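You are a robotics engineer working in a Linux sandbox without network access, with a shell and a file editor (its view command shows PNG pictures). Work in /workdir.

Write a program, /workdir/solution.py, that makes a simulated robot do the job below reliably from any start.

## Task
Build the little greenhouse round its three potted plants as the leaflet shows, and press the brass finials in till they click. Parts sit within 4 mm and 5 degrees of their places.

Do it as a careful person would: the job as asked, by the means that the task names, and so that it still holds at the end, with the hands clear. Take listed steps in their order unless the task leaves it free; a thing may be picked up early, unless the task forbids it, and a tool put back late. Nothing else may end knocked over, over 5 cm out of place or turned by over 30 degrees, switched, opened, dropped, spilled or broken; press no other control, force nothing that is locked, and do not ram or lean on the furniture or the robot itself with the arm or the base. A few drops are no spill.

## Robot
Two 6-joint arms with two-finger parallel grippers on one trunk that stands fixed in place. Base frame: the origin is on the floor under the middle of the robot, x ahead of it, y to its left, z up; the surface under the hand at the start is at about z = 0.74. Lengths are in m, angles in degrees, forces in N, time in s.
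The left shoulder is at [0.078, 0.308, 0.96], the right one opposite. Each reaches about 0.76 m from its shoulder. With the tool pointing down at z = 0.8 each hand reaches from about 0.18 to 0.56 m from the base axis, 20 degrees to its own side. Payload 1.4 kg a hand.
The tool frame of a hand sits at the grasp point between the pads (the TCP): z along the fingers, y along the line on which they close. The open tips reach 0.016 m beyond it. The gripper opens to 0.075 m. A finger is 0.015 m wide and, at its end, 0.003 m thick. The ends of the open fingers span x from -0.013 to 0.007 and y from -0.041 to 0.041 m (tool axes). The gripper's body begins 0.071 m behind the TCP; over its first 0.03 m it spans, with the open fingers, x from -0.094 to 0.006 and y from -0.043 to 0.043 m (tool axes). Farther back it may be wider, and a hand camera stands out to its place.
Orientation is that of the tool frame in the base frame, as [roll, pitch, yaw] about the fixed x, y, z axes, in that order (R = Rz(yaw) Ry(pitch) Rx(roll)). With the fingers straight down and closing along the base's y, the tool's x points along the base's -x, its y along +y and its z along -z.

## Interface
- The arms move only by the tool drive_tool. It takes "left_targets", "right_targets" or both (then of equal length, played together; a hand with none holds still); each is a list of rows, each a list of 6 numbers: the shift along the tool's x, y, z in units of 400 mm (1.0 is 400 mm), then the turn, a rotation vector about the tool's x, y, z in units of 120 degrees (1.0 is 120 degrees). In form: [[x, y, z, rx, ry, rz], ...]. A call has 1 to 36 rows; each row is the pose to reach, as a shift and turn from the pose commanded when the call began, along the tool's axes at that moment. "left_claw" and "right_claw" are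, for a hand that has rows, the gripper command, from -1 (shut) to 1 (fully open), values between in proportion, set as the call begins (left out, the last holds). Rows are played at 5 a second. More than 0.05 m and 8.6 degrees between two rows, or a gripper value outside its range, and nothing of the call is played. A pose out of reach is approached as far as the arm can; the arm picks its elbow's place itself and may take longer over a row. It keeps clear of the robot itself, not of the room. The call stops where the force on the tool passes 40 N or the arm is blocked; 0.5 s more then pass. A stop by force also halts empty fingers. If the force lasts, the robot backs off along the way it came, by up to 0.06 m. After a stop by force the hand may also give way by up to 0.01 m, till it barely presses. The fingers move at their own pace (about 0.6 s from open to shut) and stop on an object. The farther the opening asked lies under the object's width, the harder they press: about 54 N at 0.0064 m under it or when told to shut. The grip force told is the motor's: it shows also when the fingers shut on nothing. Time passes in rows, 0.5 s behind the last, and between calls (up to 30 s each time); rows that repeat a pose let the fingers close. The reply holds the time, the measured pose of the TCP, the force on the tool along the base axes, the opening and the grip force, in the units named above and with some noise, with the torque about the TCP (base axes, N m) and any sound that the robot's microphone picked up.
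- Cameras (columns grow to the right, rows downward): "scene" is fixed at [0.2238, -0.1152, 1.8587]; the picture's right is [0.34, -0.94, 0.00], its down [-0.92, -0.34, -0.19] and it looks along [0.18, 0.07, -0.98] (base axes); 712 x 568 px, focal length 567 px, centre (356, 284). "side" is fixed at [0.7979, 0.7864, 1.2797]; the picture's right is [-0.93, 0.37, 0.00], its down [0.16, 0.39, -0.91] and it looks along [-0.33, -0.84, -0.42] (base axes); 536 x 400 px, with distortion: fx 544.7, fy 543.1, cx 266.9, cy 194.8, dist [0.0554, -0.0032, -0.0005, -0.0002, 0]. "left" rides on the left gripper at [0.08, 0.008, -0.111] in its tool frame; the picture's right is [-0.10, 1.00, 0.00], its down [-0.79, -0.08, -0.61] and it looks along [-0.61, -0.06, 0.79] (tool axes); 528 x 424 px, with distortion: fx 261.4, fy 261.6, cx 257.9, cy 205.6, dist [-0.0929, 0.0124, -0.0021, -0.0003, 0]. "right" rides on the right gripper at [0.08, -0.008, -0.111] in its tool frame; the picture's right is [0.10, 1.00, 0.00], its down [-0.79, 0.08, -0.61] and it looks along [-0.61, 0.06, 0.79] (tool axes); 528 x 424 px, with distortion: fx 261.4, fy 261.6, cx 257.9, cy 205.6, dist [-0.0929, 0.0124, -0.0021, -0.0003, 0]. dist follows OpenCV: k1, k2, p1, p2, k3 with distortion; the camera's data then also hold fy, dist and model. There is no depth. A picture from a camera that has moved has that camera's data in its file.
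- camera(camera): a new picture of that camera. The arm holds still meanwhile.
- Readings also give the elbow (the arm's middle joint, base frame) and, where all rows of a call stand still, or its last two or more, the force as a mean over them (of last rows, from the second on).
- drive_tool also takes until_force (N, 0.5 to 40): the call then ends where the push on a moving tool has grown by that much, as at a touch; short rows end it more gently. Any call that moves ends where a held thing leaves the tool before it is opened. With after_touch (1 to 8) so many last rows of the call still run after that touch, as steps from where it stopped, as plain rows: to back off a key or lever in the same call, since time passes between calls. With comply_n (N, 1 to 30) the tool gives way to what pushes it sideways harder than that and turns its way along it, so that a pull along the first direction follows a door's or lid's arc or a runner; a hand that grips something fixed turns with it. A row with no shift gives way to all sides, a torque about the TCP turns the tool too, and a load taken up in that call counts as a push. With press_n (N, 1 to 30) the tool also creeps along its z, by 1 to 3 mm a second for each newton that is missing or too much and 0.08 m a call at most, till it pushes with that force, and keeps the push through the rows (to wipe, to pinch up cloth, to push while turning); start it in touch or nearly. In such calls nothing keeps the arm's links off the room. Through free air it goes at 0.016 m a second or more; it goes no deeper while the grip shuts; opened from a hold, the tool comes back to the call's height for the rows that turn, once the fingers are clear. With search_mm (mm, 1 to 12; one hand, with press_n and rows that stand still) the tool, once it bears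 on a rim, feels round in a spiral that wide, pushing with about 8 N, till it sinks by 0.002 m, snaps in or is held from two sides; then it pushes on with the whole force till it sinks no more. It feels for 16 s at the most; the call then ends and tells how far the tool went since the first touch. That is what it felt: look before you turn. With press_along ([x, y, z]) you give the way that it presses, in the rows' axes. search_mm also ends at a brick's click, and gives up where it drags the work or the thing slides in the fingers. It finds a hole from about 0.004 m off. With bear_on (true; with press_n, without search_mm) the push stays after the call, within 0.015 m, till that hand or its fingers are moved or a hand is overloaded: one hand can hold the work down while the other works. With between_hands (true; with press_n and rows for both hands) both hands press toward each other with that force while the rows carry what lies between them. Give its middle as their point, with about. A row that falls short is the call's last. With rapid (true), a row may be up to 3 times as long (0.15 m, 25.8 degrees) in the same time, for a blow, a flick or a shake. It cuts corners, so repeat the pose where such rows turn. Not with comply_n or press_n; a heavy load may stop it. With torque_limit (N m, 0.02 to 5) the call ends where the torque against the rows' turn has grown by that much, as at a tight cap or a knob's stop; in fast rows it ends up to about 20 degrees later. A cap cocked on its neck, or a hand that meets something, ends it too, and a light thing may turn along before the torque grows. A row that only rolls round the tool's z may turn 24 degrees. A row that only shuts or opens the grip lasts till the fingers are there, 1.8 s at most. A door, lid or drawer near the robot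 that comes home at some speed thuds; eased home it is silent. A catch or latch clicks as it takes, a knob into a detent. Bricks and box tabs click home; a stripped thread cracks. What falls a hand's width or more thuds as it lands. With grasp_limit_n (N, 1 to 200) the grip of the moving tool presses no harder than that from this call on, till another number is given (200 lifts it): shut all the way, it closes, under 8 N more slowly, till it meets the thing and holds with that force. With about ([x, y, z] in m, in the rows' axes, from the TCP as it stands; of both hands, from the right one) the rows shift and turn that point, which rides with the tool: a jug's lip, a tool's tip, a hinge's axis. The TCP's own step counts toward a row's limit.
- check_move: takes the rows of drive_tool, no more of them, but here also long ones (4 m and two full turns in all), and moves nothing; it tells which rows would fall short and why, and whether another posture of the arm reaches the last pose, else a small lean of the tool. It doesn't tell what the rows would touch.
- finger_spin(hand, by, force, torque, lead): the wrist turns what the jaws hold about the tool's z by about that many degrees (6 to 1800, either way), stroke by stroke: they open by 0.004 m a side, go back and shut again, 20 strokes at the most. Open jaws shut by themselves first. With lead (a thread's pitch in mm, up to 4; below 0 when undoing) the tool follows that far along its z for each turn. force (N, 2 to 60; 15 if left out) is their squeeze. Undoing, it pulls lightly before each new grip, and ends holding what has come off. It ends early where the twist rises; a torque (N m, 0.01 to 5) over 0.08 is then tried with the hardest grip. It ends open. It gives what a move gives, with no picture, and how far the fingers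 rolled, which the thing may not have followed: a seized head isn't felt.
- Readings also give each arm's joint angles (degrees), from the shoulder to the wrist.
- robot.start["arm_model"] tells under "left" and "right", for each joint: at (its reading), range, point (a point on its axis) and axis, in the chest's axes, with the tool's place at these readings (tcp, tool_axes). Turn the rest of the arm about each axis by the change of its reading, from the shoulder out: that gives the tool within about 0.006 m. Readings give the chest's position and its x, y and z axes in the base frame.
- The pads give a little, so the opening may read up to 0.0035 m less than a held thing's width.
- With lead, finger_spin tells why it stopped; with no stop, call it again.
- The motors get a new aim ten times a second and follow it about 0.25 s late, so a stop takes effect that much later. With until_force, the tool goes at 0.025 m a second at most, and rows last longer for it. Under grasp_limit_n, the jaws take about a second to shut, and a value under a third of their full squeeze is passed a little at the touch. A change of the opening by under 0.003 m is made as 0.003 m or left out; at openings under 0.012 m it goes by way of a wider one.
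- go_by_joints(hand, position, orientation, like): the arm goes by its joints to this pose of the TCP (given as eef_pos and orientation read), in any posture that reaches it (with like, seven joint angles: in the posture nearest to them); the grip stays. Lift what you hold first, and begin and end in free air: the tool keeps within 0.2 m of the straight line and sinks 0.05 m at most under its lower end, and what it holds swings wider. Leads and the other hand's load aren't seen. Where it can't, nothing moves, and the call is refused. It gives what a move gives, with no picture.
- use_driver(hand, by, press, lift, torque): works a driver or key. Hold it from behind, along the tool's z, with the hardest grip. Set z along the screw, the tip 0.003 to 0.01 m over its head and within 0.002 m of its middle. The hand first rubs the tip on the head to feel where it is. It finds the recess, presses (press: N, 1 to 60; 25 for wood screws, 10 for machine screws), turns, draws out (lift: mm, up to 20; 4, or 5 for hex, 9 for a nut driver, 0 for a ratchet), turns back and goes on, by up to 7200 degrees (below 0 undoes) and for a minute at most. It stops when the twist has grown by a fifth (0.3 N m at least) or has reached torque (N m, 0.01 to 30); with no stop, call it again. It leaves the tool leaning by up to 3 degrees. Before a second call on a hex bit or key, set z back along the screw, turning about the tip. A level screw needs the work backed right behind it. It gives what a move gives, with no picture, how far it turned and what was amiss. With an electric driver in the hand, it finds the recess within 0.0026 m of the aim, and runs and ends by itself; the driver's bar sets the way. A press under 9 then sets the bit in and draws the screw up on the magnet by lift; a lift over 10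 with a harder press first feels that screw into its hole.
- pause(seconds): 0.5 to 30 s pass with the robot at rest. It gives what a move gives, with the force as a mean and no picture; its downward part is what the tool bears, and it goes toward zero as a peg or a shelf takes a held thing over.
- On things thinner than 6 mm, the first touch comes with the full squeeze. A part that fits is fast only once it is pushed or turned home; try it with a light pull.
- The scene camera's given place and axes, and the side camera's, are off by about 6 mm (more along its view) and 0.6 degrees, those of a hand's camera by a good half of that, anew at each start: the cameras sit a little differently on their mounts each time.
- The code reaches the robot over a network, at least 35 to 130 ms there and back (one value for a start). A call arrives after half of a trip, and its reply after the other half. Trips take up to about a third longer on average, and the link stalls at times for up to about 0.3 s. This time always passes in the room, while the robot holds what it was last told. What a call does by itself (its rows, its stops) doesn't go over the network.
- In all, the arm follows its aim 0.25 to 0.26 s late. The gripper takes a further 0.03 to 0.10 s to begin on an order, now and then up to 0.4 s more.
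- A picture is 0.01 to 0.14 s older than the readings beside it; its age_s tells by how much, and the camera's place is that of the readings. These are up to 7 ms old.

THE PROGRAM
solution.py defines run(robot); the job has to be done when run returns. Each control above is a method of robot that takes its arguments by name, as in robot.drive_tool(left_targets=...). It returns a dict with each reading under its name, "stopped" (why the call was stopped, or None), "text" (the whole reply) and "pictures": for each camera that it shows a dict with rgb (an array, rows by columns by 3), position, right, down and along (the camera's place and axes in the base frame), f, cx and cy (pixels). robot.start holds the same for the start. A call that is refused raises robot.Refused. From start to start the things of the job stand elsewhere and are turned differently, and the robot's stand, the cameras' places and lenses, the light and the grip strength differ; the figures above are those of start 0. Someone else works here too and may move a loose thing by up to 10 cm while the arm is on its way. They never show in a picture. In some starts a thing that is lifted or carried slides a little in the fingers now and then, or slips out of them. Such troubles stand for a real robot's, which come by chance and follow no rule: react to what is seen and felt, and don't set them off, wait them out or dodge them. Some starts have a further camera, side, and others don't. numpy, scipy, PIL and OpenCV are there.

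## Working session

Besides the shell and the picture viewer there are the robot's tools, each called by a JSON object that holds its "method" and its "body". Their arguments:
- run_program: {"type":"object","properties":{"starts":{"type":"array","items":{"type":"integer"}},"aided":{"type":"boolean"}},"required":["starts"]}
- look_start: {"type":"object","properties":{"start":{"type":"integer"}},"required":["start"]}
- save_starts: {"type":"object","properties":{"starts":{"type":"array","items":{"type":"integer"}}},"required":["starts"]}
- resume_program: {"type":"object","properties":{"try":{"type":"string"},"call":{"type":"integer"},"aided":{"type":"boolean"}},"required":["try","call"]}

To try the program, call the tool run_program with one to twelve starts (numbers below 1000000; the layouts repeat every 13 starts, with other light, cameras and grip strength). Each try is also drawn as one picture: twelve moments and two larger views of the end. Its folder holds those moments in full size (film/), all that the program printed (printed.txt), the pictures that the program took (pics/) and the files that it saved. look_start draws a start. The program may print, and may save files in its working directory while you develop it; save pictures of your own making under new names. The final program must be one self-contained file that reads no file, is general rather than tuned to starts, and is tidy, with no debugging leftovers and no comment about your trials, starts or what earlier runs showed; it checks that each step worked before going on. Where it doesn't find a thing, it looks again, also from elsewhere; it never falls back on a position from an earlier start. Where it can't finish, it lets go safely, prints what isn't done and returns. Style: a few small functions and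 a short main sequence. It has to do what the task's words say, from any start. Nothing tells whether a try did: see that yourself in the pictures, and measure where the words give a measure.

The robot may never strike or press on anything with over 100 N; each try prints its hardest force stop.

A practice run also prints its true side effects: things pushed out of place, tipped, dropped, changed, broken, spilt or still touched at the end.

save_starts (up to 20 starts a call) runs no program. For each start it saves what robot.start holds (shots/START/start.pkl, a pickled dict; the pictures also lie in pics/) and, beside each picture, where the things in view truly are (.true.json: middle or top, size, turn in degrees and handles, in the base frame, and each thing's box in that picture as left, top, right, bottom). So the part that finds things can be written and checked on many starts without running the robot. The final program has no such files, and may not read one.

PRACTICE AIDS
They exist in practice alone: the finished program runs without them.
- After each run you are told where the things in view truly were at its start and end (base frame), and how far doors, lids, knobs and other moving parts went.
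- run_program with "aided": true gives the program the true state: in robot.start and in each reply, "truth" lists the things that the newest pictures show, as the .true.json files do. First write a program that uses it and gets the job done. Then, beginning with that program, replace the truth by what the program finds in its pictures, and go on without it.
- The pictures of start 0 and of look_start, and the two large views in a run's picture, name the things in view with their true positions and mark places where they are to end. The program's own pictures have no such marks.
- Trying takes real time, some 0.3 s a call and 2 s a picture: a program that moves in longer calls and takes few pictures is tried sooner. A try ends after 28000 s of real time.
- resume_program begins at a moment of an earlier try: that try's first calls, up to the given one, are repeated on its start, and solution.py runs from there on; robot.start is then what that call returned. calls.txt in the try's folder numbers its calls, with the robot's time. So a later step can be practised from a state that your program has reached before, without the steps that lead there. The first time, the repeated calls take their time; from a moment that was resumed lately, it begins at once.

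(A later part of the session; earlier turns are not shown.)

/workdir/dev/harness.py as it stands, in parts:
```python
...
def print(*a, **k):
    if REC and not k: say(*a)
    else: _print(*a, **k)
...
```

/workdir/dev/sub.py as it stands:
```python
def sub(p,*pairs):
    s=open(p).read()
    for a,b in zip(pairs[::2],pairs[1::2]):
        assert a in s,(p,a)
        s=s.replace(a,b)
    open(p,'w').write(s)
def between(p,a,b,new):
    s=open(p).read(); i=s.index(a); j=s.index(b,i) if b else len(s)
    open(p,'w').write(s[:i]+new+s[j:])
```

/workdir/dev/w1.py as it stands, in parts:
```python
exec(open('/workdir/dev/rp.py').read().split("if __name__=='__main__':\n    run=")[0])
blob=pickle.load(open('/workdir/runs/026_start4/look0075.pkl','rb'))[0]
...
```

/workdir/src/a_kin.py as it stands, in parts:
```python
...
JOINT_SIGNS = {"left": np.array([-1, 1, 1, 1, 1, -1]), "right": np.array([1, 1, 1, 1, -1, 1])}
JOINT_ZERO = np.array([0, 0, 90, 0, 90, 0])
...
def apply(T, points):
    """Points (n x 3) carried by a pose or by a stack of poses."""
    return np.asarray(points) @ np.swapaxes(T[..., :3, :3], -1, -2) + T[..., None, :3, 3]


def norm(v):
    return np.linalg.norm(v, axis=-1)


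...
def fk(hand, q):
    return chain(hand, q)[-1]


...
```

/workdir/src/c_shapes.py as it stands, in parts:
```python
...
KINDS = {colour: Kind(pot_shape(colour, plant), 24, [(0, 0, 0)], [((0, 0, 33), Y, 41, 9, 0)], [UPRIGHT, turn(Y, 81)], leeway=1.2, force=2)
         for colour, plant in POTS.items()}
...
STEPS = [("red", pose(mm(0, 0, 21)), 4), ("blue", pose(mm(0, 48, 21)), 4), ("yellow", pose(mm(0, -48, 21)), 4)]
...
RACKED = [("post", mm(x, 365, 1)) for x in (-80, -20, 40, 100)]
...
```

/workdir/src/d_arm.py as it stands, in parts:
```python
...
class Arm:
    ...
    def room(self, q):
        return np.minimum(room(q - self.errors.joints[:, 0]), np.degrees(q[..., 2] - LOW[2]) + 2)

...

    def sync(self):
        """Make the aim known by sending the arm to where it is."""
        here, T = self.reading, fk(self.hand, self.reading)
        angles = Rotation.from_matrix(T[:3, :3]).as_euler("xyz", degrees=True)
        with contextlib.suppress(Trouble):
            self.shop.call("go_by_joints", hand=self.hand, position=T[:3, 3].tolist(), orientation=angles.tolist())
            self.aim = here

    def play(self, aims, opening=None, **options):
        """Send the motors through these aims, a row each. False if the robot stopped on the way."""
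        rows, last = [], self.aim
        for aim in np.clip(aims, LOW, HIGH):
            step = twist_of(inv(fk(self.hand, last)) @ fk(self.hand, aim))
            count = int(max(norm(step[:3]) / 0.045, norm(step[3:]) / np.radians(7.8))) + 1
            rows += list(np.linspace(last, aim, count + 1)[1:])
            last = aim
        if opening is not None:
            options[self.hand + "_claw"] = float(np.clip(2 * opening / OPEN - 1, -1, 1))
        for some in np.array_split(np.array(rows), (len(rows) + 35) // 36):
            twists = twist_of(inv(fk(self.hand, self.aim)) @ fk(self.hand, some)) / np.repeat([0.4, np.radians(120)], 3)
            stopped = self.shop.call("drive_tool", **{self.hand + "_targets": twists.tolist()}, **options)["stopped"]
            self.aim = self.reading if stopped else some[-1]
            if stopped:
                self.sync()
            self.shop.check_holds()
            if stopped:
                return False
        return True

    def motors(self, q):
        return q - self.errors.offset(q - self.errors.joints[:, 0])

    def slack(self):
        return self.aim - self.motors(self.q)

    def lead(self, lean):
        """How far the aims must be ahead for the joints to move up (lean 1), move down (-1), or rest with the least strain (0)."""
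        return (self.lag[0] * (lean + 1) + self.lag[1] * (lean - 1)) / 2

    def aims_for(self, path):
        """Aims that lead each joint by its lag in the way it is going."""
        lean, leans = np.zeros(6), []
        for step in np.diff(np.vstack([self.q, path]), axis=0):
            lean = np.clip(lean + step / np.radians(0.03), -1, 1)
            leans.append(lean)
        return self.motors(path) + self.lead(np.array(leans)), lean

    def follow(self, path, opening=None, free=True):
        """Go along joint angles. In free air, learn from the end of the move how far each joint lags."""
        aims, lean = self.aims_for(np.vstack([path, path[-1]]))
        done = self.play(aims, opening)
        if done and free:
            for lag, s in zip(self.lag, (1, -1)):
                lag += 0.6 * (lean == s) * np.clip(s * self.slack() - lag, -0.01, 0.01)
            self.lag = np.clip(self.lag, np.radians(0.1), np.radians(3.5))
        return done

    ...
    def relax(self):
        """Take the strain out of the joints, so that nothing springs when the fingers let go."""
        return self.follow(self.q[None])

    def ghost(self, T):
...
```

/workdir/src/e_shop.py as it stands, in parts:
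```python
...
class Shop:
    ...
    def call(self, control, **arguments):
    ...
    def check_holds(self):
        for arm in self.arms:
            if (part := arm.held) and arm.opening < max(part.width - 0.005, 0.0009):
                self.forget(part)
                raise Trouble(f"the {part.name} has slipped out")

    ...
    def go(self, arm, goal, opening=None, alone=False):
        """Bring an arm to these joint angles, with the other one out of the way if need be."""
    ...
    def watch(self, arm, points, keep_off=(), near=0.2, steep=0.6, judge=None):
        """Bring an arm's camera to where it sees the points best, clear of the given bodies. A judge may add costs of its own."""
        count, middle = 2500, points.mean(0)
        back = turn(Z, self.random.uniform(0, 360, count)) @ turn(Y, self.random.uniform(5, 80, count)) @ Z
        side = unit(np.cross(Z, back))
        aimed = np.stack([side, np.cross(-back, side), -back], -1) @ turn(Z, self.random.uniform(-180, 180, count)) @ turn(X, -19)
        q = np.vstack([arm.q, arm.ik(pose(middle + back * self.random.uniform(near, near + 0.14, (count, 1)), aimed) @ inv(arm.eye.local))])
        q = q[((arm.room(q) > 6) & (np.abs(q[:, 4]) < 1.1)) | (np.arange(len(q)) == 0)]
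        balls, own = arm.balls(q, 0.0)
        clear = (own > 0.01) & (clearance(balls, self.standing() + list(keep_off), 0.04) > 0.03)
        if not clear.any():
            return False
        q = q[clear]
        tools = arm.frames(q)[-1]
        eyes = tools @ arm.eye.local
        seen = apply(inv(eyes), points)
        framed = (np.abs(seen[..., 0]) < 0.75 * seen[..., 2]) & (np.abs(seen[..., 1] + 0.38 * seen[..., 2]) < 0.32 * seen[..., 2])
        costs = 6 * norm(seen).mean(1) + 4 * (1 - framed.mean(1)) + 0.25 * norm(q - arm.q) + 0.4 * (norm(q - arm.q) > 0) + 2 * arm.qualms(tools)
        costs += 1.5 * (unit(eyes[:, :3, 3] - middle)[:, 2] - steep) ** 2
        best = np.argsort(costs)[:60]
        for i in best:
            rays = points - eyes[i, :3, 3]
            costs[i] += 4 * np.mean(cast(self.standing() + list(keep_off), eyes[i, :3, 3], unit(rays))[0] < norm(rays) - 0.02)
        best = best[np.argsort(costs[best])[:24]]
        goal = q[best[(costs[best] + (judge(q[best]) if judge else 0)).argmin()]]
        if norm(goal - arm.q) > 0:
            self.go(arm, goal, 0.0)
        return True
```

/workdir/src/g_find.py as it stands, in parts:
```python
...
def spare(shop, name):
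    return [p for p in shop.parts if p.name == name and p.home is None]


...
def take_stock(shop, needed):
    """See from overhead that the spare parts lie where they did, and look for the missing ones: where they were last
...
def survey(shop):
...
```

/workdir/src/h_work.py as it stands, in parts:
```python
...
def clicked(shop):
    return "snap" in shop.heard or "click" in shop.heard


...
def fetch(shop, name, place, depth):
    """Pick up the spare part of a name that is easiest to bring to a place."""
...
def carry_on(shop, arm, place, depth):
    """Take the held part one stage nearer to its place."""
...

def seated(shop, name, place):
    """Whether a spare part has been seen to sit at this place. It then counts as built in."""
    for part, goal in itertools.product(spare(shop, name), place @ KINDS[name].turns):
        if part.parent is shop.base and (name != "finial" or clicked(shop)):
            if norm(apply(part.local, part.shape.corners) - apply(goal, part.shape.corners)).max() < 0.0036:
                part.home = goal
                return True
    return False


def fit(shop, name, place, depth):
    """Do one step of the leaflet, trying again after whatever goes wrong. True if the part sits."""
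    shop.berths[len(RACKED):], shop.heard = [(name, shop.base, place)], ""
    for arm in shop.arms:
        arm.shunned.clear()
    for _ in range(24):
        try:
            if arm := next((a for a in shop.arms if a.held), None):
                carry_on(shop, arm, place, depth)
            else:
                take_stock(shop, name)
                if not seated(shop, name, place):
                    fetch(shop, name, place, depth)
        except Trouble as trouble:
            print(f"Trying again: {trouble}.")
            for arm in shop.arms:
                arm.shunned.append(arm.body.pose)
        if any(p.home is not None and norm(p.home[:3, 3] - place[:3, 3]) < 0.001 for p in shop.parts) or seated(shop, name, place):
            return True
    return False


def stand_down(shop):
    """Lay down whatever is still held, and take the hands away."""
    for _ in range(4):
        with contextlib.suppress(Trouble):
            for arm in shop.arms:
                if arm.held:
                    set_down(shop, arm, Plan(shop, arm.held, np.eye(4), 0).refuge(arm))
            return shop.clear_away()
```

```bash
cd /workdir && cat src/f_plan.py src/g_find.py
```

```text
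# ---------------------------------------------------------------- choosing grips

PASSING, PARKING = 4.0, 3.0


class Grips:
    """Tool poses in a part's frame, each with the width between the pads, a cost, and the skew at which it is taken."""

    def __init__(self, poses, widths, costs, skews=None):
        self.poses, self.widths, self.costs = poses, widths, costs
        self.skews = np.zeros(len(poses)) if skews is None else skews

    def __getitem__(self, which):
        which = np.atleast_1d(which)
        return Grips(self.poses[which], self.widths[which], self.costs[which], self.skews[which])

    def __len__(self):
        return len(self.poses)

    def times(self, count):
        return self[np.tile(np.arange(len(self)), count)]

    def turned(self, turns):
        more = self.times(len(turns))
        more.poses = (turns[:, None] @ self.poses).reshape(-1, 4, 4)
        return more

    def skewed(self, skews):
        more = self.times(len(skews))
        more.skews = np.repeat(skews, len(self))
        return more

    def taken(self):
        return self.poses @ pose(R=turn(X, self.skews))

    def opening(self):
        return np.minimum(self.widths + 0.018 + 0.0007 * np.abs(self.skews), OPEN)


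def grips_of(kind):
    """Every pinch of a kind from all round its closing axis, where the fingers keep off the part."""
    poses, widths, costs = [], [], []
    for (point, axis, width, bite, cost), s in itertools.product(kind.pinches, BOTH):
        ahead = -X if axis[2] else -Z
        R = np.c_[np.cross(s * axis, ahead), s * axis, ahead] @ turn(Y, np.arange(-180, 180, 7.5))
        poses += list(pose(mm(*point), R) @ pose(mm(0, 0, bite - 16)))
        widths, costs = widths + [width / 1000] * len(R), costs + [cost] * len(R)
    grips = Grips(np.array(poses), np.array(widths), np.array(costs))
    balls = hand_balls(grips.poses, grips.widths + 0.008)
    deep = (np.arange(balls.shape[1]) >= 2 * len(FINGER_BALLS))
    part = [Body("part", kind.shape)]
    return grips[(clearance(balls[:, ~deep], part) > 0.002) & (clearance(balls[:, deep], part) > 0.008)]


def best_few(costs, count):
    order = np.argsort(costs)[:count]
    return order[np.isfinite(costs[order])]


def ease(arm, T, opening, bodies):
    """A cost for each tool pose that grows near the ends of the joints' ranges and near the bodies; infinite beyond."""
    q, costs = arm.ik(T), np.full(len(T), np.inf)
    left = arm.room(q)
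    ok = np.flatnonzero(left > 3)
    if len(ok):
        balls, own = arm.balls(q[ok], np.broadcast_to(opening, len(T))[ok])
        gap = 1000 * np.minimum(clearance(balls, bodies, 0.01), own)
        tight = (np.maximum(8 - gap, 0) / 4) ** 2 + 1.5 * np.maximum(2 - gap, 0)
        cramped = (np.maximum(10 - left[ok], 0) / 5) ** 2 + (np.maximum(np.degrees(np.abs(q[ok, 4])) - 45, 0) / 16) ** 2
        skyward = 4 * np.maximum(T[ok, 2, :3] @ arm.eye.local[:3, 2] + 0.3, 0)
        costs[ok] = np.where(gap > -2, tight + cramped + skyward + arm.qualms(T[ok]), np.inf)
    return costs


def ease_along(arm, T, shifts, opening, bodies, costs):
    """The worst ease on a passage, for the poses whose cost so far is finite."""
    costs, opening = costs.copy(), np.broadcast_to(opening, len(T))
    for shift in shifts:
        ok = np.isfinite(costs)
        costs[ok] = np.maximum(costs[ok], ease(arm, pose(np.broadcast_to(shift, (len(T), 3))[ok]) @ T[ok], opening[ok], bodies))
    return costs


def ease_to_leave(arm, T, opening, bodies, costs, up=Z):
    """The best way for open fingers to come and go: backward, upward or between. Gives costs and ways."""
    ways = [unit(k * up - (1 - k) * T[:, :3, 2] + 1e-6) for k in (0.5, 1, 0)]
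    tries = np.array([ease_along(arm, T, [way * STANDOFF * k for k in (1, 0.3, 0.65)], opening, bodies, costs) + 0.05 * i
                      for i, way in enumerate(ways)])
    return tries.min(0), np.array(ways)[tries.argmin(0), np.arange(len(T))]


class Plan:
    """How a part gets to its place: straight from a grip, by way of the other hand, or by way of a new spot on the mat."""

    def __init__(self, shop, part, place, depth):
        self.shop, self.part, self.kind, self.place, self.depth = shop, part, part.kind, place, depth
        self.goals = place @ self.kind.turns
        self.bodies, self.grips, self.memo = shop.standing(but=part), grips_of(part.kind), {}

    def remembered(self, key, work):
        if key not in self.memo:
            self.memo[key] = work()
        return self.memo[key]

    def placing(self, arm, grips):
        """Cost of setting the part from each grip, with the best (turn of the goal, height of release) for it."""
        choices = list(itertools.product(self.goals, self.kind.drops))
        T = np.concatenate([pose(drop * Z) @ self.shop.base.pose @ goal @ grips.poses for goal, drop in choices])
        drops, opening = np.repeat([drop for _, drop in choices], len(grips)), np.tile(grips.widths, len(choices))
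        rises = [(share * (self.depth + 0.015 - drops))[:, None] * Z for share in (1, 0.5, 0.15)]
        costs = ease(arm, T, opening + 0.011, self.bodies)
        costs = ease_along(arm, T, rises, opening, self.bodies, costs)
        costs = ease_to_leave(arm, T, opening + 0.011, self.bodies + [Body("goal", self.kind.shape, self.shop.base, self.place)], costs)[0]
        ok = np.isfinite(costs)
        q = arm.ik(pose((self.depth - drops[ok])[:, None] * Z) @ T[ok])
        stretch = np.maximum(-36 - np.degrees(q[:, 2]), 0) / 14
        costs[ok] += 4 * np.abs(jacobian(arm.hand, q)[:, 2, 3:]).sum(1) + stretch ** 2 + 80 * drops[ok] + (1 + T[ok, 2, 2]) / 2
        costs = costs.reshape(len(choices), -1)
        seen = apply(inv(grips.poses @ arm.eye.local), self.kind.feet)
        unseen = np.any(np.abs(seen[..., :2]) > seen[..., 2:] * (0.9, 0.62), -1).mean(1)
        return costs.min(0) + grips.costs + unseen, [choices[i] for i in costs.argmin(0)]

    def picking(self, arm, grips, where):
        """Cost of taking each grip on the part where it lies, and the way to come in."""
        T = pose(0.003 * Z) @ where @ grips.taken()
        bodies = self.bodies + [Body("part", self.kind.shape, None, where)] * (where.ndim == 2)
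        askew = np.abs(T[:, 2, 1]) > 0.1 + 0.016 * np.abs(grips.skews)
        costs = np.where(askew, 3 if where.ndim == 2 and np.abs(where[2, :3]).max() < 0.995 else np.inf, 0.0)
        costs = ease_along(arm, T, [0 * Z, 0.03 * Z], grips.opening(), bodies, costs)
        costs, ways = ease_to_leave(arm, T, grips.opening(), bodies, costs)
        return costs + (grips.skews / 9) ** 2 + 0.5 * (grips.skews != 0) + grips.costs * np.abs(grips.skews) / 8, ways

    def worth(self, arm, passes):
        """The grips from which an arm does best, with that many passes allowed, and their costs."""
        def work():
            if passes:
                grips = self.grips[self.shop.random.permutation(len(self.grips))[:90]]
                costs = self.passing(arm, grips, passes)[0] + grips.costs
            else:
                grips, costs = self.grips, self.placing(arm, self.grips)[0]
            best = best_few(costs + self.shop.random.uniform(0, 1.5, len(costs)) * (costs > costs.min()), 36)
            return grips[best], costs[best]
        return self.remembered((arm.hand, passes), work)

    def meetings(self, arm, count):
        """Random poses of a hand in the room in front of the robot, with its joints far from their ends."""
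        random = self.shop.random
        R = rot(unit(random.normal(size=(6 * count, 3))) * random.uniform(0, np.pi, (6 * count, 1))) @ turn(Y, 130)
        T = pose(random.uniform((0.25, -0.15, 0.93), (0.5, 0.2, 1.12), (6 * count, 3)), R)
        return T[arm.room(arm.ik(T)) > 15]

    def passing(self, arm, grips, passes):
        """Cost of going on from each grip by passing the part to the other hand, and that hand's grip."""
        other = self.shop.other(arm)
        takes, values = self.worth(other, passes - 1)
        takes, values = takes.turned(self.kind.turns), np.tile(values, len(self.kind.turns))
        meetings = self.remembered(arm.hand, lambda: self.meetings(arm, 200))
        costs, chosen = np.full(len(grips), np.inf), [None] * len(grips)
        for i in range(len(grips) if len(takes) else 0):
            relative = inv(grips.poses[i]) @ takes.poses
            gaps = clearance(hand_balls(relative, takes.opening()), hand_bodies(grips.widths[i] + 0.014), 0.035)
            totals = np.where(gaps > 0.016, values + PASSING + 100 * (0.035 - gaps), np.inf)
            for k in best_few(totals, 6):
                if np.sum(other.room(other.ik(meetings @ relative[k])) > 10) > 2:
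                    costs[i], chosen[i] = totals[k], takes[k]
                    break
        return costs, chosen

    def free_spots(self, attitude):
        """Random poses of the part on the mat, in this attitude, that keep well away from all else."""
        random, count, shape = self.shop.random, 400, self.kind.shape
        middle = np.c_[random.uniform((-0.19, -0.33), (0.06, 0.33), (count, 2)), np.full(count, ((shape.middle - shape.corners) @ attitude[2]).max())]
        spots = pose(middle, turn(Z, random.uniform(0, 360, count)) @ attitude) @ pose(-shape.middle)
        on_mat = np.all(np.abs(apply(spots, self.kind.balls[:, :3])[..., :2] - mm(-35, 0)) < mm(172, 392), (1, 2))
        spots = self.shop.mat.pose @ spots[on_mat]
        return spots[clearance(carried(pose(0.02 * Z) @ spots, self.kind.balls * (1, 1, 1, 0) + (0, 0, 0, 0.018)), self.bodies) > 0][:60]

    def refuge(self, arm):
        """Where to lay the held part when it can't be built in: at rest if the grip allows, else as low as it goes."""
        leans = [turn(Y, lean) @ self.kind.rests[0] @ T[:3, :3] for lean in range(0, 91, 15) for T in self.kind.turns[::max(1, len(self.kind.turns) // 4)]]
        for spots in (self.free_spots(attitude) for attitude in leans):
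            costs = ease(arm, pose(0.003 * Z) @ spots @ inv(self.part.local), self.part.width + 0.011, self.bodies)
            if np.isfinite(costs).any():
                return spots[costs.argmin()]
        raise Trouble(f"there is no room to lay the {self.name} down")

    def spots(self):
        """Free spots on the mat from which the part can go straight to its place, and their costs."""
        spots = self.free_spots(self.kind.rests[0])
        costs = np.full(len(spots), np.inf)
        for arm in self.shop.arms:
            grips, values = self.worth(arm, 0)
            grips, values = grips.turned(self.kind.turns), np.tile(values, len(self.kind.turns))
            if len(grips) and len(spots):
                picks = self.picking(arm, grips.times(len(spots)), np.repeat(spots, len(grips), 0))[0]
                costs = np.minimum(costs, (picks.reshape(len(spots), -1) + values).min(1))
        best = best_few(costs, 16)
        return spots[best], costs[best]

    def parking(self, arm, grips):
        """Cost of going on from each grip by setting the part down elsewhere, and where."""
        spots, values = self.remembered("spots", self.spots) if self.name in LOOSE else ([], [])
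        if not len(spots):
            return np.full(len(grips), np.inf), [None] * len(grips)
        spots, values = (spots[:, None] @ self.kind.turns).reshape(-1, 4, 4), np.repeat(values, len(self.kind.turns))
        tries = grips.times(len(spots))
        tries.skews[:] = 0
        costs = self.picking(arm, tries, np.repeat(spots, len(grips), 0))[0].reshape(len(spots), -1) + values[:, None]
        return costs.min(0) + PARKING, spots[costs.argmin(0)]

    @property
    def name(self):
        return self.part.name

    def least(self):
        return min(self.worth(arm, 0)[1].min(initial=np.inf) for arm in self.shop.arms)

    def onward(self, arm, grips):
        """For each grip the cheapest way on, as (cost, what to do, how). Dearer ways are worked out only if needed."""
        ways = (("place", 0, lambda: self.placing(arm, grips)), ("park", PARKING, lambda: self.parking(arm, grips)),
                ("pass", PASSING, lambda: self.passing(arm, grips, 1)), ("pass", 2 * PASSING, lambda: self.passing(arm, grips, 2)))
        best = [(np.inf, None, None)] * len(grips)
        for what, least, work in ways:
            if min(b[0] for b in best) > least + self.least() + 1 or not least:
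                costs, hows = work()
                best = [(c, what, how) if c < b[0] else b for c, how, b in zip(costs + (what != "place") * grips.costs / 2, hows, best)]
        return best

    def first_grip(self):
        """The cost of this plan, the part, and the arm, the grip and the way in with which to take the part up."""
        count = len(self.kind.turns) * len(self.kind.skews)
        grips, found = self.grips.turned(self.kind.turns).skewed(self.kind.skews), []
        options = [(arm, *self.picking(arm, grips, self.part.pose)) for arm in self.shop.arms]
        for arm, costs, ways in options:
            totals = costs + np.tile(self.placing(arm, self.grips)[0], count)
            found += [(totals[i], arm, grips[i], ways[i]) for i in best_few(totals, 1)]
        for arm, costs, ways in options:
            some = best_few(costs + grips.costs + self.shop.random.uniform(0, 1.5, len(costs)), 40)
            if len(some) and min([f[0] for f in found], default=np.inf) > self.least() + PARKING + costs.min():
                found += [(costs[i] + on[0], arm, grips[i], ways[i]) for i, on in zip(some, self.onward(arm, grips[some]))]
        cost, *first = min(found, key=lambda f: f[0], default=(np.inf,))
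        return cost, self.part, *first


# ---------------------------------------------------------------- finding the kit and its loose parts

def camera_pose(picture):
    return pose(picture["position"], np.array([picture["right"], picture["down"], picture["along"]]).T)


def level_grid(low, high, height, grain):
    x, y = np.meshgrid(*(np.arange(a, b + grain / 2, grain) for a, b in zip(low, high)), indexing="ij")
    return np.stack([x, y, np.full(x.shape, height)], -1)


def from_above(bodies, reach, grain):
    """The height and material of some bodies, seen from straight above on a square grid."""
    half = np.ceil(reach / grain) * grain
    grid = level_grid((-half, -half), (half, half), 0.0, grain)
    depth, material, _ = cast(bodies, 20 * Z, unit(grid.reshape(-1, 3) - 20 * Z))
    return 20 - depth.reshape(grid.shape[:2]), material.reshape(grid.shape[:2])


def scene_view(shop):
    return View(shop.picture("scene"), shop.overhead)


def find_kit(shop, picture):
    """Place the mat, and the scene camera with it. False if the picture does not bear it out."""
    shop.overhead = Body("scene camera")
    shop.overhead.put(None, camera_pose(picture), doubt((6, 6, 10), 0.6))
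    view, grid = View(picture, shop.overhead), level_grid((-0.1, -0.9), (1.2, 0.9), MAT_TOP, 0.004)
    tone = sample(view.tones, view.project(grid))
    green = np.clip((-0.12 - tone[..., 1]) / 0.1, 0, 1).astype(np.float32)
    found = []
    for yaw in range(-12, 13, 3):
        shop.mat.put(None, pose(R=turn(Z, yaw)))
        material = from_above([shop.mat, shop.base], 0.48, 0.004)[1]
        mat = (material == MATERIAL["mat"]).astype(np.float32)
        score = cv2.filter2D(green, -1, 2 * mat - cv2.dilate(mat, np.ones((35, 35))), borderType=cv2.BORDER_CONSTANT)
        found.append((score.max(), yaw, grid.reshape(-1, 3)[score.argmax()]))
    _, yaw, middle = max(found, key=lambda f: f[0])
    shop.mat.put(None, pose(middle, turn(Z, yaw)), doubt((15, 15, 0.3), (0.02, 0.02, 3)))
    shop.parts = [Part(name, shop.mat, pose(place), doubt(0.8, 0.8)) for name, place in RACKED]
    for reaches in ((6.0, 4.0), (3.0, 2.0)):
        lines = outlines([view], [shop.mat, shop.base] + shop.parts, shop.everything())
        fine_fit([shop.mat, shop.overhead], lines, reaches)
    return support([o for o in lines if o.body is shop.base]) > 0.4


def lying(shape, x, y, R):
    """The pose of a part that lies in this attitude with its middle over a point, and the doubt about it."""
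    corners = (shape.corners - shape.middle) @ R.T + (x, y, 0)
    under = corners[corners[:, 2] < corners[:, 2].min() + 0.002]
    inside = [(mm(180, 400) - np.abs(p[..., :2] - mm(-35, 0))).min(-1) for p in (np.array([x, y]), under)]
    height, unsure = (0, 0.5) if inside[0] > 0.003 else (-TABLE_DEPTH, 0.5) if inside[1].max() < -0.003 else (-TABLE_DEPTH / 2, 4)
    axes = np.kron(np.eye(2), R.T)
    spread = doubt((3, 3, unsure), (2 * unsure, 2 * unsure, np.degrees(0.005 / norm(shape.high - shape.low))))
    return pose((x, y, height - corners[:, 2].min()), R) @ pose(-shape.middle), axes @ spread @ axes.T


def evidence(shop, view, grid, materials):
    """For some materials, how much more the picture looks like them than like the bare mat or table, from 0 to 1."""
    origin, points = view.eye.pose[:3, 3], apply(shop.mat.pose, grid)
    uv = view.project(points)
    coarse = points[::2, ::2]
    behind = cast(shop.everything(), origin, unit(coarse.reshape(-1, 3) - origin))[1].reshape(coarse.shape[:2])
    behind = np.kron(behind, np.ones((2, 2), int))[:len(grid), :grid.shape[1]]
    behind[~view.inside(uv) | (apply(inv(view.eye.pose), points)[..., 2] < 0)] = MATERIAL["clutter"]
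    tone = sample(view.tones, uv)
    mat, table = behind == MATERIAL["mat"], np.isin(behind, (MATERIAL["table"], MATERIAL["unknown"]))
    usual = [np.median(tone[ground], 0) if ground.sum() > 200 else TONES[MATERIAL[name]]
             for ground, name in ((mat, "mat"), (behind == MATERIAL["table"], "table"))]
    near = [cv2.dilate(ground.astype(np.uint8), np.ones((5, 5))) > 0 for ground in (mat, table)]
    bare = np.min([np.where(n, norm(tone - colour), 9) for n, colour in zip(near, usual)], 0)
    free = cv2.erode((mat | table).astype(np.uint8), np.ones((2, 2)))
    tone = tone - usual[0] + TONES[MATERIAL["mat"]]
    return {m: (free * bare / (bare + norm(tone - TONES[m]) + 0.03)).astype(np.float32) for m in materials}


def candidates(shop, view, name, R, count):
    """The places where a part in this attitude looks most likely from above, as (score, x, y, attitude)."""
    kind, grain = KINDS[name], 0.002
    reach = norm(kind.shape.high - kind.shape.middle) + 0.008
    height, material = from_above([Body(name, kind.shape, None, lying(kind.shape, 0, 0, R)[0])], reach, grain / 2)
    there = np.isfinite(height).astype(np.uint8)
    ring = cv2.dilate(there, np.ones((13, 13))) - cv2.dilate(there, np.ones((5, 5)))
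    sizes = {m: np.sqrt(np.sum(material == m)) for m in np.unique(material[there > 0])}
    stencils = {m: 4 * ((material == m) / size ** 2 - ring / ring.sum()) * size / sum(sizes.values()) for m, size in sizes.items()}
    grid = level_grid(mm(-300, -460), mm(260, 560), np.median(height[there > 0]) - 0.008 * (name in POTS), grain)
    likely = evidence(shop, view, grid, sizes)
    yaws = np.arange(0, 360 / len(kind.turns) if R[2, 2] > 0.99 else 360, np.degrees(0.004 / reach))
    scores = np.zeros((len(yaws),) + grid.shape[:2], np.float32)
    for (i, yaw), m in itertools.product(enumerate(yaws), sizes):
        spin = cv2.getRotationMatrix2D((len(there) // 2,) * 2, yaw, 1)
        stencil = cv2.warpAffine(cv2.GaussianBlur(stencils[m], (3, 3), 0), spin, there.shape)[::2, ::2]
        scores[i] += cv2.filter2D(likely[m], -1, stencil, borderType=cv2.BORDER_CONSTANT)
    best, yaw, found = scores.max(0), yaws[scores.argmax(0)], []
    best[shop.room.shape.distance(grid.reshape(-1, 3) * (1, 1, 0)).reshape(best.shape) < 0] = 0
    for _ in range(count):
        i = np.unravel_index(best.argmax(), best.shape)
        found.append((best[i], *grid[i][:2], turn(Z, yaw[i]) @ R))
        best[norm(grid - grid[i]) < 0.015] = 0
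    return found


def sightings(shop, view, name):
    """Parts of this name that a view may show, lying about or standing in a berth, each with its merit."""
    kind, close, found = KINDS[name], view.eye is not shop.overhead, []
    guesses = [(score, Part(name, shop.mat, *lying(kind.shape, x, y, attitude))) for R in kind.rests[:1 + close]
               for score, x, y, attitude in candidates(shop, view, name, R, 5)]
    guesses += [(None, Part(name, parent, place, doubt(1.5, 1.5))) for what, parent, place in shop.berths if what == name and close]
    for score, part in guesses:
        lines = outlines([view], [part], shop.everything() + [part], 2)
        if lines and sum(norm(part.middle() - place) < 0.012 for place in 2 * [p.middle() for p in shop.parts] + shop.mirages) < 2:
            fine_fit([part], lines, (2.5, 2.0))
            part.put(part.parent, part.local, part.doubt)
            borne, others = support(lines), [body for body in shop.standing() if body is not shop.room]
            part.plain = 0 if close else borne
            if score is None:
                found.append((2.5 * (borne - 0.45), part))
            elif borne > 0.5 * close and clearance(carried(pose(0.005 * Z) @ part.pose, kind.balls)[None], others)[0] > -0.005:
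                found.append((score * (0.4 + borne), part))
    return found


def search(shop, view, least):
    """Add to the known parts the missing ones that a view shows, the plainest first. Gives them with their merits."""
    names, found = missing(shop), []
    while names:
        rivals = set(names) & set(POTS) if names[0] in POTS else names[:1]
        merit, part = max([s for name in sorted(rivals) for s in sightings(shop, view, name)], key=lambda s: s[0], default=(0, None))
        if merit > least:
            shop.parts.append(part)
            found.append((merit, part))
            names.remove(part.name)
        else:
            names = [name for name in names if name not in rivals]
    return found


def fit_mount(shop, arm):
    """Find how a hand's camera sits from where it sees the fingers."""
    shots = []
    for opening in (OPEN, 0.02):
        arm.grip(opening)
        shots.append((shop.view(arm), hand_bodies(arm.opening)))
    for _, (palm, *_) in shots:
        palm.put(None, arm.body.pose)
    arm.eye.put(arm.body, MOUNTS[arm.hand], doubt(2.5, 0.25))
    for reaches in ((7.0, 4.0), (3.0, 2.0)):
        fine_fit([arm.eye], [o for view, hand in shots for o in outlines([view], hand[1:], hand)], reaches)


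def get_bearings(shop, arm):
    """Learn an arm's errors by looking at the kit from a few sides."""
    for i, middle in enumerate([mm(-20, 60 * SIDE[arm.hand], 20), mm(-90, 200, 20), mm(-40, 0, 20)]):
        shop.watch(arm, apply(shop.mat.pose, middle + mm((-90, -120, 0), (90, 120, 0), (-90, 120, 0), (90, -120, 0))), near=0.3 - 0.03 * i)
        if i == 0:
            fit_mount(shop, arm)
        shop.look([arm])
    shop.park(arm)


def spare(shop, name):
    return [p for p in shop.parts if p.name == name and p.home is None]


def missing(shop):
    return list((Counter(LOOSE + [name for name, _ in RACKED]) - Counter(p.name for p in shop.parts)).elements())


def peer(shop, spot):
    """Search round a spot of the mat with a hand camera."""
    points = apply(shop.mat.pose, spot + np.c_[0.08 * SQUARE, np.zeros(4)])
    for arm in shop.arms[::1 if points[:, 1].mean() > 0 else -1]:
        if missing(shop) and shop.watch(arm, points, near=0.22, steep=0.9):
            shop.look([arm])
            return search(shop, shop.view(arm), 0.25)


def follow_leads(shop):
    while shop.leads:
        peer(shop, shop.leads.pop())


def take_stock(shop, needed):
    """See from overhead that the spare parts lie where they did, and look for the missing ones: where they were last
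    known to be, from overhead, and at last all over the mat."""
    follow_leads(shop)
    shop.clear_away()
    view = scene_view(shop)
    for part in [p for p in shop.parts if p.name in LOOSE and p.home is None]:
        before, part.plain = part.plain, support(outlines([view], [part], shop.everything(), 2))
        if part.plain < 0.75 * before - 0.15:
            shop.forget(part)
    for merit, part in search(shop, view, 0.1):
        if merit < 0.3:
            shop.forget(part)
    follow_leads(shop)
    if missing(shop) != shop.given_up or not spare(shop, needed):
        for y, x in itertools.product((420, 270, 120, -30, -180, -330), (-180, 10)):
            peer(shop, mm(x, y, 0))
        shop.mirages = [] if missing(shop) else shop.mirages
    shop.given_up = missing(shop)


def survey(shop):
    for arm in shop.arms:
        arm.sync()
        arm.travel(np.array([arm.q, shop.resting(arm)]))
    if not any(find_kit(shop, shop.picture("scene")) for _ in range(3)):
        raise Trouble("the kit is not in sight")
    search(shop, scene_view(shop), 0.3)
    for arm in shop.arms:
        get_bearings(shop, arm)
```

```bash
cd /workdir && ls dev runs | head -120; cat dev/e8.py; cat dev/pl.sh dev/sub.py
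```

```text
dev:
b1.py
b2.py
build.py
bundle1.pkl
c1.py
c2.py
c3.pkl
c3.py
c4.py
c5.py
cfg.json
d1.py
d2.py
d3.py
devarm.py
e1.py
e2.py
e3.py
e4.py
e5.py
e6.py
e7.py
e8.py
f1.py
f2.py
found0.pkl
found1.pkl
found10.pkl
found11.pkl
found2.pkl
found3.pkl
found4.pkl
found5.pkl
found6.pkl
found7.pkl
found8.pkl
found9.pkl
g1.py
g2.py
g3.py
g4.py
g5.py
g6.py
harness.py
j1.py
j2.py
j3.py
k1.py
k2.py
k3.py
kin.py
m.py
m1.py
o1.py
o2.py
o3.py
off.py
pl.sh
poses1.pkl
pshapes.py
rp.py
sub.py
sv.py
t1.py
view.py
vis.py
w1.py
w2.py
x1.py
x2.py
x3.py
x4.py
x5.py
x6.py
x7.py

runs:
002_start10
003_start1
004_start4
004_start9
005_start9
006_start1
007_start1
008_start1
009_start0
009_start1
009_start10
009_start11
009_start2
009_start3
009_start4
009_start5
009_start6
009_start7
009_start8
009_start9
010_start1
011_start1
012_start1
013_start1
014_start1
015_start1
016_start1
017_start1
018_start1
019_start1
020_start1
021_start1
022_start0
022_start2
022_start3
022_start4
023_start0
023_start2
023_start3
023_start4
024_start4
025_start0
np.set_printoptions(precision=1, suppress=True, linewidth=200)
def byj(arm,aim,like):
    T=fk(arm.hand,aim);k={}
    if like: k['like']=np.insert(np.degrees(aim)*JOINT_SIGNS[arm.hand]+JOINT_ZERO,2,0).tolist()
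    r=arm.shop.call("go_by_joints",hand=arm.hand,position=T[:3,3].tolist(),orientation=Rotation.from_matrix(T[:3,:3]).as_euler("xyz",degrees=True).tolist(),**k);arm.aim=aim
    return r
def run(robot):
    shop=Shop(robot);arm=shop.arms[0]
    for a in shop.arms: a.sync()
    for q3 in (-40,-55):
        q0=np.radians([-11,55,q3,59,-25,-60])
        arm.travel(np.array([arm.q,q0]))
        for j,amp in ((1,2.5),(3,3.0),(2,2.0)):
            for like in (0,1):
                arm.sync();out=[]
                for s in (1,-1,-1,1,1,-1,-1,1):
                    r=arm.reading;d=np.radians(s*amp)*np.eye(6)[j]
                    rep=byj(arm,arm.aim+d,like)
                    out.append(np.degrees(arm.reading-r)[1:4])
                out=np.array(out)
                print(q3,'joint',j+1,'like',like,'dq2',out[:,0],'dq3',out[:,1],'dq4',out[:,2],rep['time'])
    print(rep['text'][:300])
#!/bin/bash
# compact log: pl.sh RUN FROM TO
awk -v a=$2 -v b=$3 '{ if (match($0,/^\[[0-9]+\]/)) n=substr($0,2,RLENGTH-2)+0; if (n>=a && n<=b) print }' /workdir/runs/$1*/log.txt | sed -E 's/np\.(float64|int64)\(([^)]*)\)/\2/g; s/array//g; s/ +/ /g; s/\[ /[/g; s/ \]/]/g; s/-0\. /0 /g; s/0\. /0 /g; s/-?0\.\]/0]/g; s/ sd \[.*\]( BASE|$)/\1/; s/(look [lr]) \[([^ ]+ [^ ]+ [^ ]+) [^]]*\]/\1 [\2]/; s/\] ([lr]) \[([^ ]+ [^ ]+ [^ ]+) [^]]*\]/] \1 [\2]/' | cut -c1-200
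def sub(p,*pairs):
    s=open(p).read()
    for a,b in zip(pairs[::2],pairs[1::2]):
        assert a in s,(p,a)
        s=s.replace(a,b)
    open(p,'w').write(s)
def between(p,a,b,new):
    s=open(p).read(); i=s.index(a); j=s.index(b,i) if b else len(s)
    open(p,'w').write(s[:i]+new+s[j:])
```

```bash
cd /workdir && cat runs/028*/printed.txt | cut -c1-250; grep -h -E "dip|settle|sink" runs/026_start3/log.txt | cut -c1-140 | head -70
```

```text
-40 joint 2 like 0 dq2 [ 0.6  0.3 -1.2 -0.3  1.4 -0.  -1.1 -0.4] dq3 [ 0.1 -0.1 -0.1  0.1  0.1 -0.  -0.2  0.2] dq4 [-0.1  0.1  0.1 -0.1 -0.1  0.1  0.1 -0.1] 13.7
-40 joint 2 like 1 dq2 [ 0.7  0.1 -1.1 -0.2  1.6  0.1 -1.  -0.7] dq3 [ 0.1 -0.1 -0.1  0.1  0.3 -0.1 -0.1  0.1] dq4 [-0.1  0.   0.1 -0.  -0.2  0.1  0.1 -0.1] 21.1
-40 joint 4 like 0 dq2 [ 0.   0.   0.  -0.1  0.  -0.   0.   0. ] dq3 [-0.   0.   0.   0.  -0.   0.1 -0.   0.1] dq4 [ 1.4 -0.5 -2.6  0.3  2.6 -0.1 -2.8 -0.1] 28.2
-40 joint 4 like 1 dq2 [-0.1  0.  -0.   0.   0.  -0.  -0.   0. ] dq3 [ 0.1 -0.  -0.  -0.  -0.   0.   0.1 -0.1] dq4 [ 1.3 -0.5 -3.3  0.9  2.9 -0.9 -2.4  0. ] 35.5
-40 joint 3 like 0 dq2 [ 0.  -0.  -0.1  0.   0.  -0.  -0.1  0.1] dq3 [ 2.2 -1.1 -2.1  0.5  2.  -1.1 -0.8 -0.2] dq4 [-0.3 -0.2 -0.1  0.   0.1 -0.  -0.1  0. ] 42.6
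-40 joint 3 like 1 dq2 [ 0.1 -0.1 -0.   0.1  0.1 -0.  -0.   0. ] dq3 [ 1.4 -0.2 -2.3 -0.1  2.6 -0.2 -1.8  0. ] dq4 [ 0.1 -0.1 -0.1  0.   0.1 -0.  -0.  -0. ] 49.8
-55 joint 2 like 0 dq2 [ 1.   0.3 -1.2 -0.3  1.4  0.3 -1.5 -0.5] dq3 [ 0.5 -1.1  0.1  0.4  0.1 -0.1 -0.2  0.1] dq4 [-0.2  0.4  0.1 -0.2 -0.1  0.2  0.1 -0.1] 59.5
-55 joint 2 like 1 dq2 [ 0.8  0.1 -0.9 -0.2  1.  -0.  -0.7 -1.3] dq3 [ 0.1  0.  -0.4  0.2  0.   0.  -0.3  1.1] dq4 [-0.1  0.1  0.1 -0.1 -0.1  0.   0.3 -0.4] 66.9
-55 joint 4 like 0 dq2 [-0.  -0.1  0.   0.  -0.   0.1 -0.   0.1] dq3 [-0.   0.1 -0.2  0.1  0.1 -0.1  0.   0.4] dq4 [ 1.7 -0.2 -3.4  0.2  3.3 -0.4 -3.1  0.2] 74.3
-55 joint 4 like 1 dq2 [ 0.  0. -0.  0. -0.  0.  0.  0.] dq3 [-0.4  0.1  0.  -0.1  0.1 -0.1 -0.2  0. ] dq4 [ 1.4 -0.4 -2.7 -0.   2.9 -0.1 -2.9  0.3] 81.5
-55 joint 3 like 0 dq2 [ 0.2 -0.2 -0.1  0.2  0.1 -0.2 -0.1  0.2] dq3 [ 2.8 -1.4 -2.3  0.7  1.9 -1.1 -2.3  2.1] dq4 [-0.1 -0.2 -0.1  0.2  0.1 -0.1 -0.1  0.3] 88.7
-55 joint 3 like 1 dq2 [ 0.1 -0.1 -0.1  0.1  0.1 -0.1 -0.1  0. ] dq3 [ 1.6 -0.9 -1.7  0.1  1.7 -0.9 -0.4 -0.2] dq4 [ 0.  -0.1  0.   0.1  0.1 -0.  -0.1  0.1] 95.9
time: 95.9
left_eef_pos: [0.6068, 0.0861, 1.0045]
left_orientation: [-137.2, -0.5, -139.4]
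left_force: [-0.2, 1.1, -0.6]
left_torque: [-0.02, -0.02, -0.01]
left_opening: 0.0749
left_grasp_force: 0.0
left_joint angles: [11.0, 52.8, 0.0, 35.6, 55.8, 64.7, 60.1]
left_elbow: [0.2859, 0.2559, 1.1189]
rig
[54]   settle True 1 [ 0.1 -0.3  1.5] [ 0.1 -0.1 -0.4] n 0.8 bend 133
[65]   settle True 3 [ 0.1 -0.3 -0.7] [-0.1  0.8 -0.5] n 0.7 bend 48
[68]   dip 11.1 [ -2.7   1.7 -11.4] F [-1.6  1.6  2.7]
[68]   sink True 0 [[1.8, -1.4, 0.4]] F [-1.6  1.6  2.7]
[92]   settle True 1 [-0.3 -0.1  0.9] [-0.5  1.2 -0.2] n 0.6 bend 86
[105]   settle True 2 [-0.7  0.1  0.7] [0.  0.3 0.3] n 0.8 bend 37
[108]   dip 10.5 [-2.3  0.5 -9.4] F [-3.5  0.7  1.4]
[108]   sink True 0 [[-0.3, 0.3, -1.1]] F [-3.5  0.7  1.4]
[122]   sink True 1 [[-0.7, 1.6, -0.3]] F [ 0.8 -0.6  4.1]
[137]   settle True 0 [-0.4  0.1  0.9] [ 0.1 -0.  -0.1] n 0.7 bend 103
[152]   settle True 7 [ 0.6  0.3 -0.7] [-0.5 -0.7  0.4] n 0.8 bend 31
[155]   dip 12.0 [ -1.9   0.6 -12.1] F [-1.6  1.   2.1]
[155]   sink True 0 [[1.2, -0.1, 0.1]] F [-1.6  1.   2.1]
[178]   settle True 2 [-0.1  0.   0.1] [-0.2 -0.   0.5] n 0.3 bend 100
[192]   settle True 6 [0.2 0.5 2.9] [-0.2 -0.7 -0.2] n 1.0 bend 39
[195]   dip 8.8 [-1.3 -0.8 -8.9] F [-3.2 -1.9  0.5]
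[195]   sink True 0 [[0.4, -1.0, 0.2]] F [-3.2 -1.9  0.5]
[200]   sink True 2 [[0.1, 1.0, 1.2]] F [2.3 1.6 7.8]
[222]   settle True 1 [-0.5 -0.7 -1.2] [-0.4  0.2 -0.4] n 0.7 bend 121
[233]   settle True 3 [0.1 0.2 0. ] [0.8 0.3 0.6] n 0.8 bend 40
[236]   dip 10.4 [-1.   0.9 -7.9] F [-3.4  2.3  0.8]
[237]   dip 4.5 [ 0.1  0.1 -0.2] F [-2.1  0.1  0.7]
[241]   sink True 4 [[0.4, 1.0, 0.2]] F [ 4.3 -3.8  2.1]
[264]   settle True 0 [-0.1  0.4 -0.6] [ 0.1 -0.  -0.1] n 0.4 bend 52
[275]   settle True 3 [-0.2  0.4  0.2] [-0.7 -0.8  0.2] n 0.8 bend 23
[278]   dip 11.2 [-1.   1.4 -9.9] F [-2.5  2.1  0.9]
[280]   sink True 2 [[-0.1, -0.5, -0.1]] F [-0.4  0.1  1.7]
```

```bash
cd /workdir && cp -r src src_028 && cat > /tmp/ed.py <<'EOF'
import sys; sys.path.insert(0,'/workdir/dev')
from sub import *
A='/workdir/src/d_arm.py'; E='/workdir/src/e_shop.py'; H='/workdir/src/h_work.py'; G='/workdir/src/g_find.py'
between(A,'    def sync(self):','    def play(self','''    def hop(self, aim):
        """Give the motors an aim close by. Going by joints stirs the other joints less than a row does. False if refused."""
        T = fk(self.hand, aim)
        angles = Rotation.from_matrix(T[:3, :3]).as_euler("xyz", degrees=True)
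        like = np.insert(np.degrees(aim) * JOINT_SIGNS[self.hand] + JOINT_ZERO, 2, 0)
        try:
            self.shop.call("go_by_joints", hand=self.hand, position=T[:3, 3].tolist(), orientation=angles.tolist(), like=like.tolist())
        except Trouble:
            return False
        self.aim = aim
        self.shop.check_holds()
        return True

    def sync(self):
        """Make the aim known by sending the arm to where it is."""
        self.hop(self.reading)

''')
sub(A,'''        aims, lean = self.aims_for(np.vstack([path, path[-1]]))
        done = self.play(aims, opening)
''','''        aims, lean = self.aims_for(np.vstack([path, path[-1]]))
        done = (free and len(path) == 1 and opening is None and self.hop(aims[0])) or self.play(aims, opening)
''','''        """Take the strain out of the joints, so that nothing springs when the fingers let go."""
        return self.follow(self.q[None])
''','''        """Ease the joints till their friction alone holds them, so that nothing springs when the fingers let go."""
        eased = self.motors(self.q) + np.clip(self.slack(), 0.7 * self.lead(-1), 0.7 * self.lead(1))
        if np.abs(eased - self.aim).max() > np.radians(0.2) and not self.hop(eased):
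            self.play([eased])
''')
sub(E,'''        count, middle = 2500, points.mean(0)''','''        count, middle = 15000, points.mean(0)''',
'self.random.uniform(near, near + 0.14, (count, 1))','self.random.uniform(near, near + 0.18, (count, 1))',
'''        q = q[((arm.room(q) > 6) & (np.abs(q[:, 4]) < 1.1)) | (np.arange(len(q)) == 0)]''','''        q = q[((arm.room(q) > 6) & (np.abs(q[:, 4]) < 1.1)) | (np.arange(len(q)) == 0)][:1000]''')
between(H,'def seated(','def stand_down','''def seated(shop, name, place):
    """Whether a part has been seen to sit at this place. It then counts as built in."""
    for part, goal in itertools.product(shop.parts, place @ KINDS[name].turns):
        if part.name == name and part.parent is shop.base and (name != "finial" or clicked(shop)):
            if norm(apply(part.local, part.shape.corners) - apply(goal, part.shape.corners)).max() < 0.0036:
                part.home = goal
                return True
    return False


def fit(shop, name, place, depth):
    """Do one step of the leaflet, trying again after whatever goes wrong. True if the part sits."""
    shop.berths[len(RACKED):], shop.heard, searches = [(name, shop.base, place)], "", 0
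    for arm in shop.arms:
        arm.shunned.clear()
    for _ in range(24):
        try:
            if arm := next((a for a in shop.arms if a.held), None):
                carry_on(shop, arm, place, depth)
            else:
                take_stock(shop, name)
                searches += not spare(shop, name)
                if not seated(shop, name, place):
                    fetch(shop, name, place, depth)
        except Trouble as trouble:
            print(f"A setback: {trouble}.")
            for arm in shop.arms:
                arm.shunned.append(arm.body.pose)
        if seated(shop, name, place) or searches == 3:
            break
    return seated(shop, name, place)


''')
EOF
python /tmp/ed.py && cat > src/i_main.py <<'EOF'


def build(shop):
    """Go through the leaflet in its order, as far as that works. Gives the number of steps that are done."""
    for done, (name, place, depth) in enumerate(STEPS):
        if not fit(shop, name, place, depth / 1000):
            return done
    return len(STEPS)


def run(robot):
    shop, done = Shop(robot), 0
    try:
        survey(shop)
        done = build(shop)
    except Trouble as trouble:
        print(f"Stopped: {trouble}.")
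    finally:
        stand_down(shop)
        left = [name for name, _, _ in STEPS[done:]]
        print(f"Not built in: {', '.join(left)}." if left else "The greenhouse is built.")
EOF
echo '{}' > dev/cfg.json && python dev/build.py dev/harness.py && python -c "import solution" ; grep -n "def watch" -A8 src/e_shop.py | head -12; cat dev/w1.py | head -30
```

```text
268:    def watch(self, arm, points, keep_off=(), near=0.2, steep=0.6, judge=None):
269-        """Bring an arm's camera to where it sees the points best, clear of the given bodies. A judge may add costs of its own."""
270-        count, middle = 15000, points.mean(0)
271-        back = turn(Z, self.random.uniform(0, 360, count)) @ turn(Y, self.random.uniform(5, 80, count)) @ Z
272-        side = unit(np.cross(Z, back))
273-        aimed = np.stack([side, np.cross(-back, side), -back], -1) @ turn(Z, self.random.uniform(-180, 180, count)) @ turn(X, -19)
274-        q = np.vstack([arm.q, arm.ik(pose(middle + back * self.random.uniform(near, near + 0.18, (count, 1)), aimed) @ inv(arm.eye.local))])
275-        q = q[((arm.room(q) > 6) & (np.abs(q[:, 4]) < 1.1)) | (np.arange(len(q)) == 0)][:1000]
276-        balls, own = arm.balls(q, 0.0)
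exec(open('/workdir/dev/rp.py').read().split("if __name__=='__main__':\n    run=")[0])
blob=pickle.load(open('/workdir/runs/026_start4/look0075.pkl','rb'))[0]
shop=Shop(Fake(4));restore(shop,blob)
arm=shop.arms[1];other=shop.arms[0];part=arm.held;goal=STEPS[0][1]@part.kind.turns;goal=min(goal,key=lambda g:norm(rotvec(inv(shop.base.pose@g)@part.pose)))
print(np.degrees(other.q),other.body.pose[:3,3],np.degrees(arm.q))
tool=lambda h:fitting_pose(shop,part,goal,.004,h)@inv(part.local)
shop.go=lambda a,q,o=None:print('go',np.degrees(q),a.frames(q)[-1][:3,3])
b0=shop.blur
def blur(*a):
    b=b0(*a);print(len(b),np.sort(b)*1000);return b
shop.blur=blur
for i in range(3):post_watcher(shop,arm,tool,.004)
```

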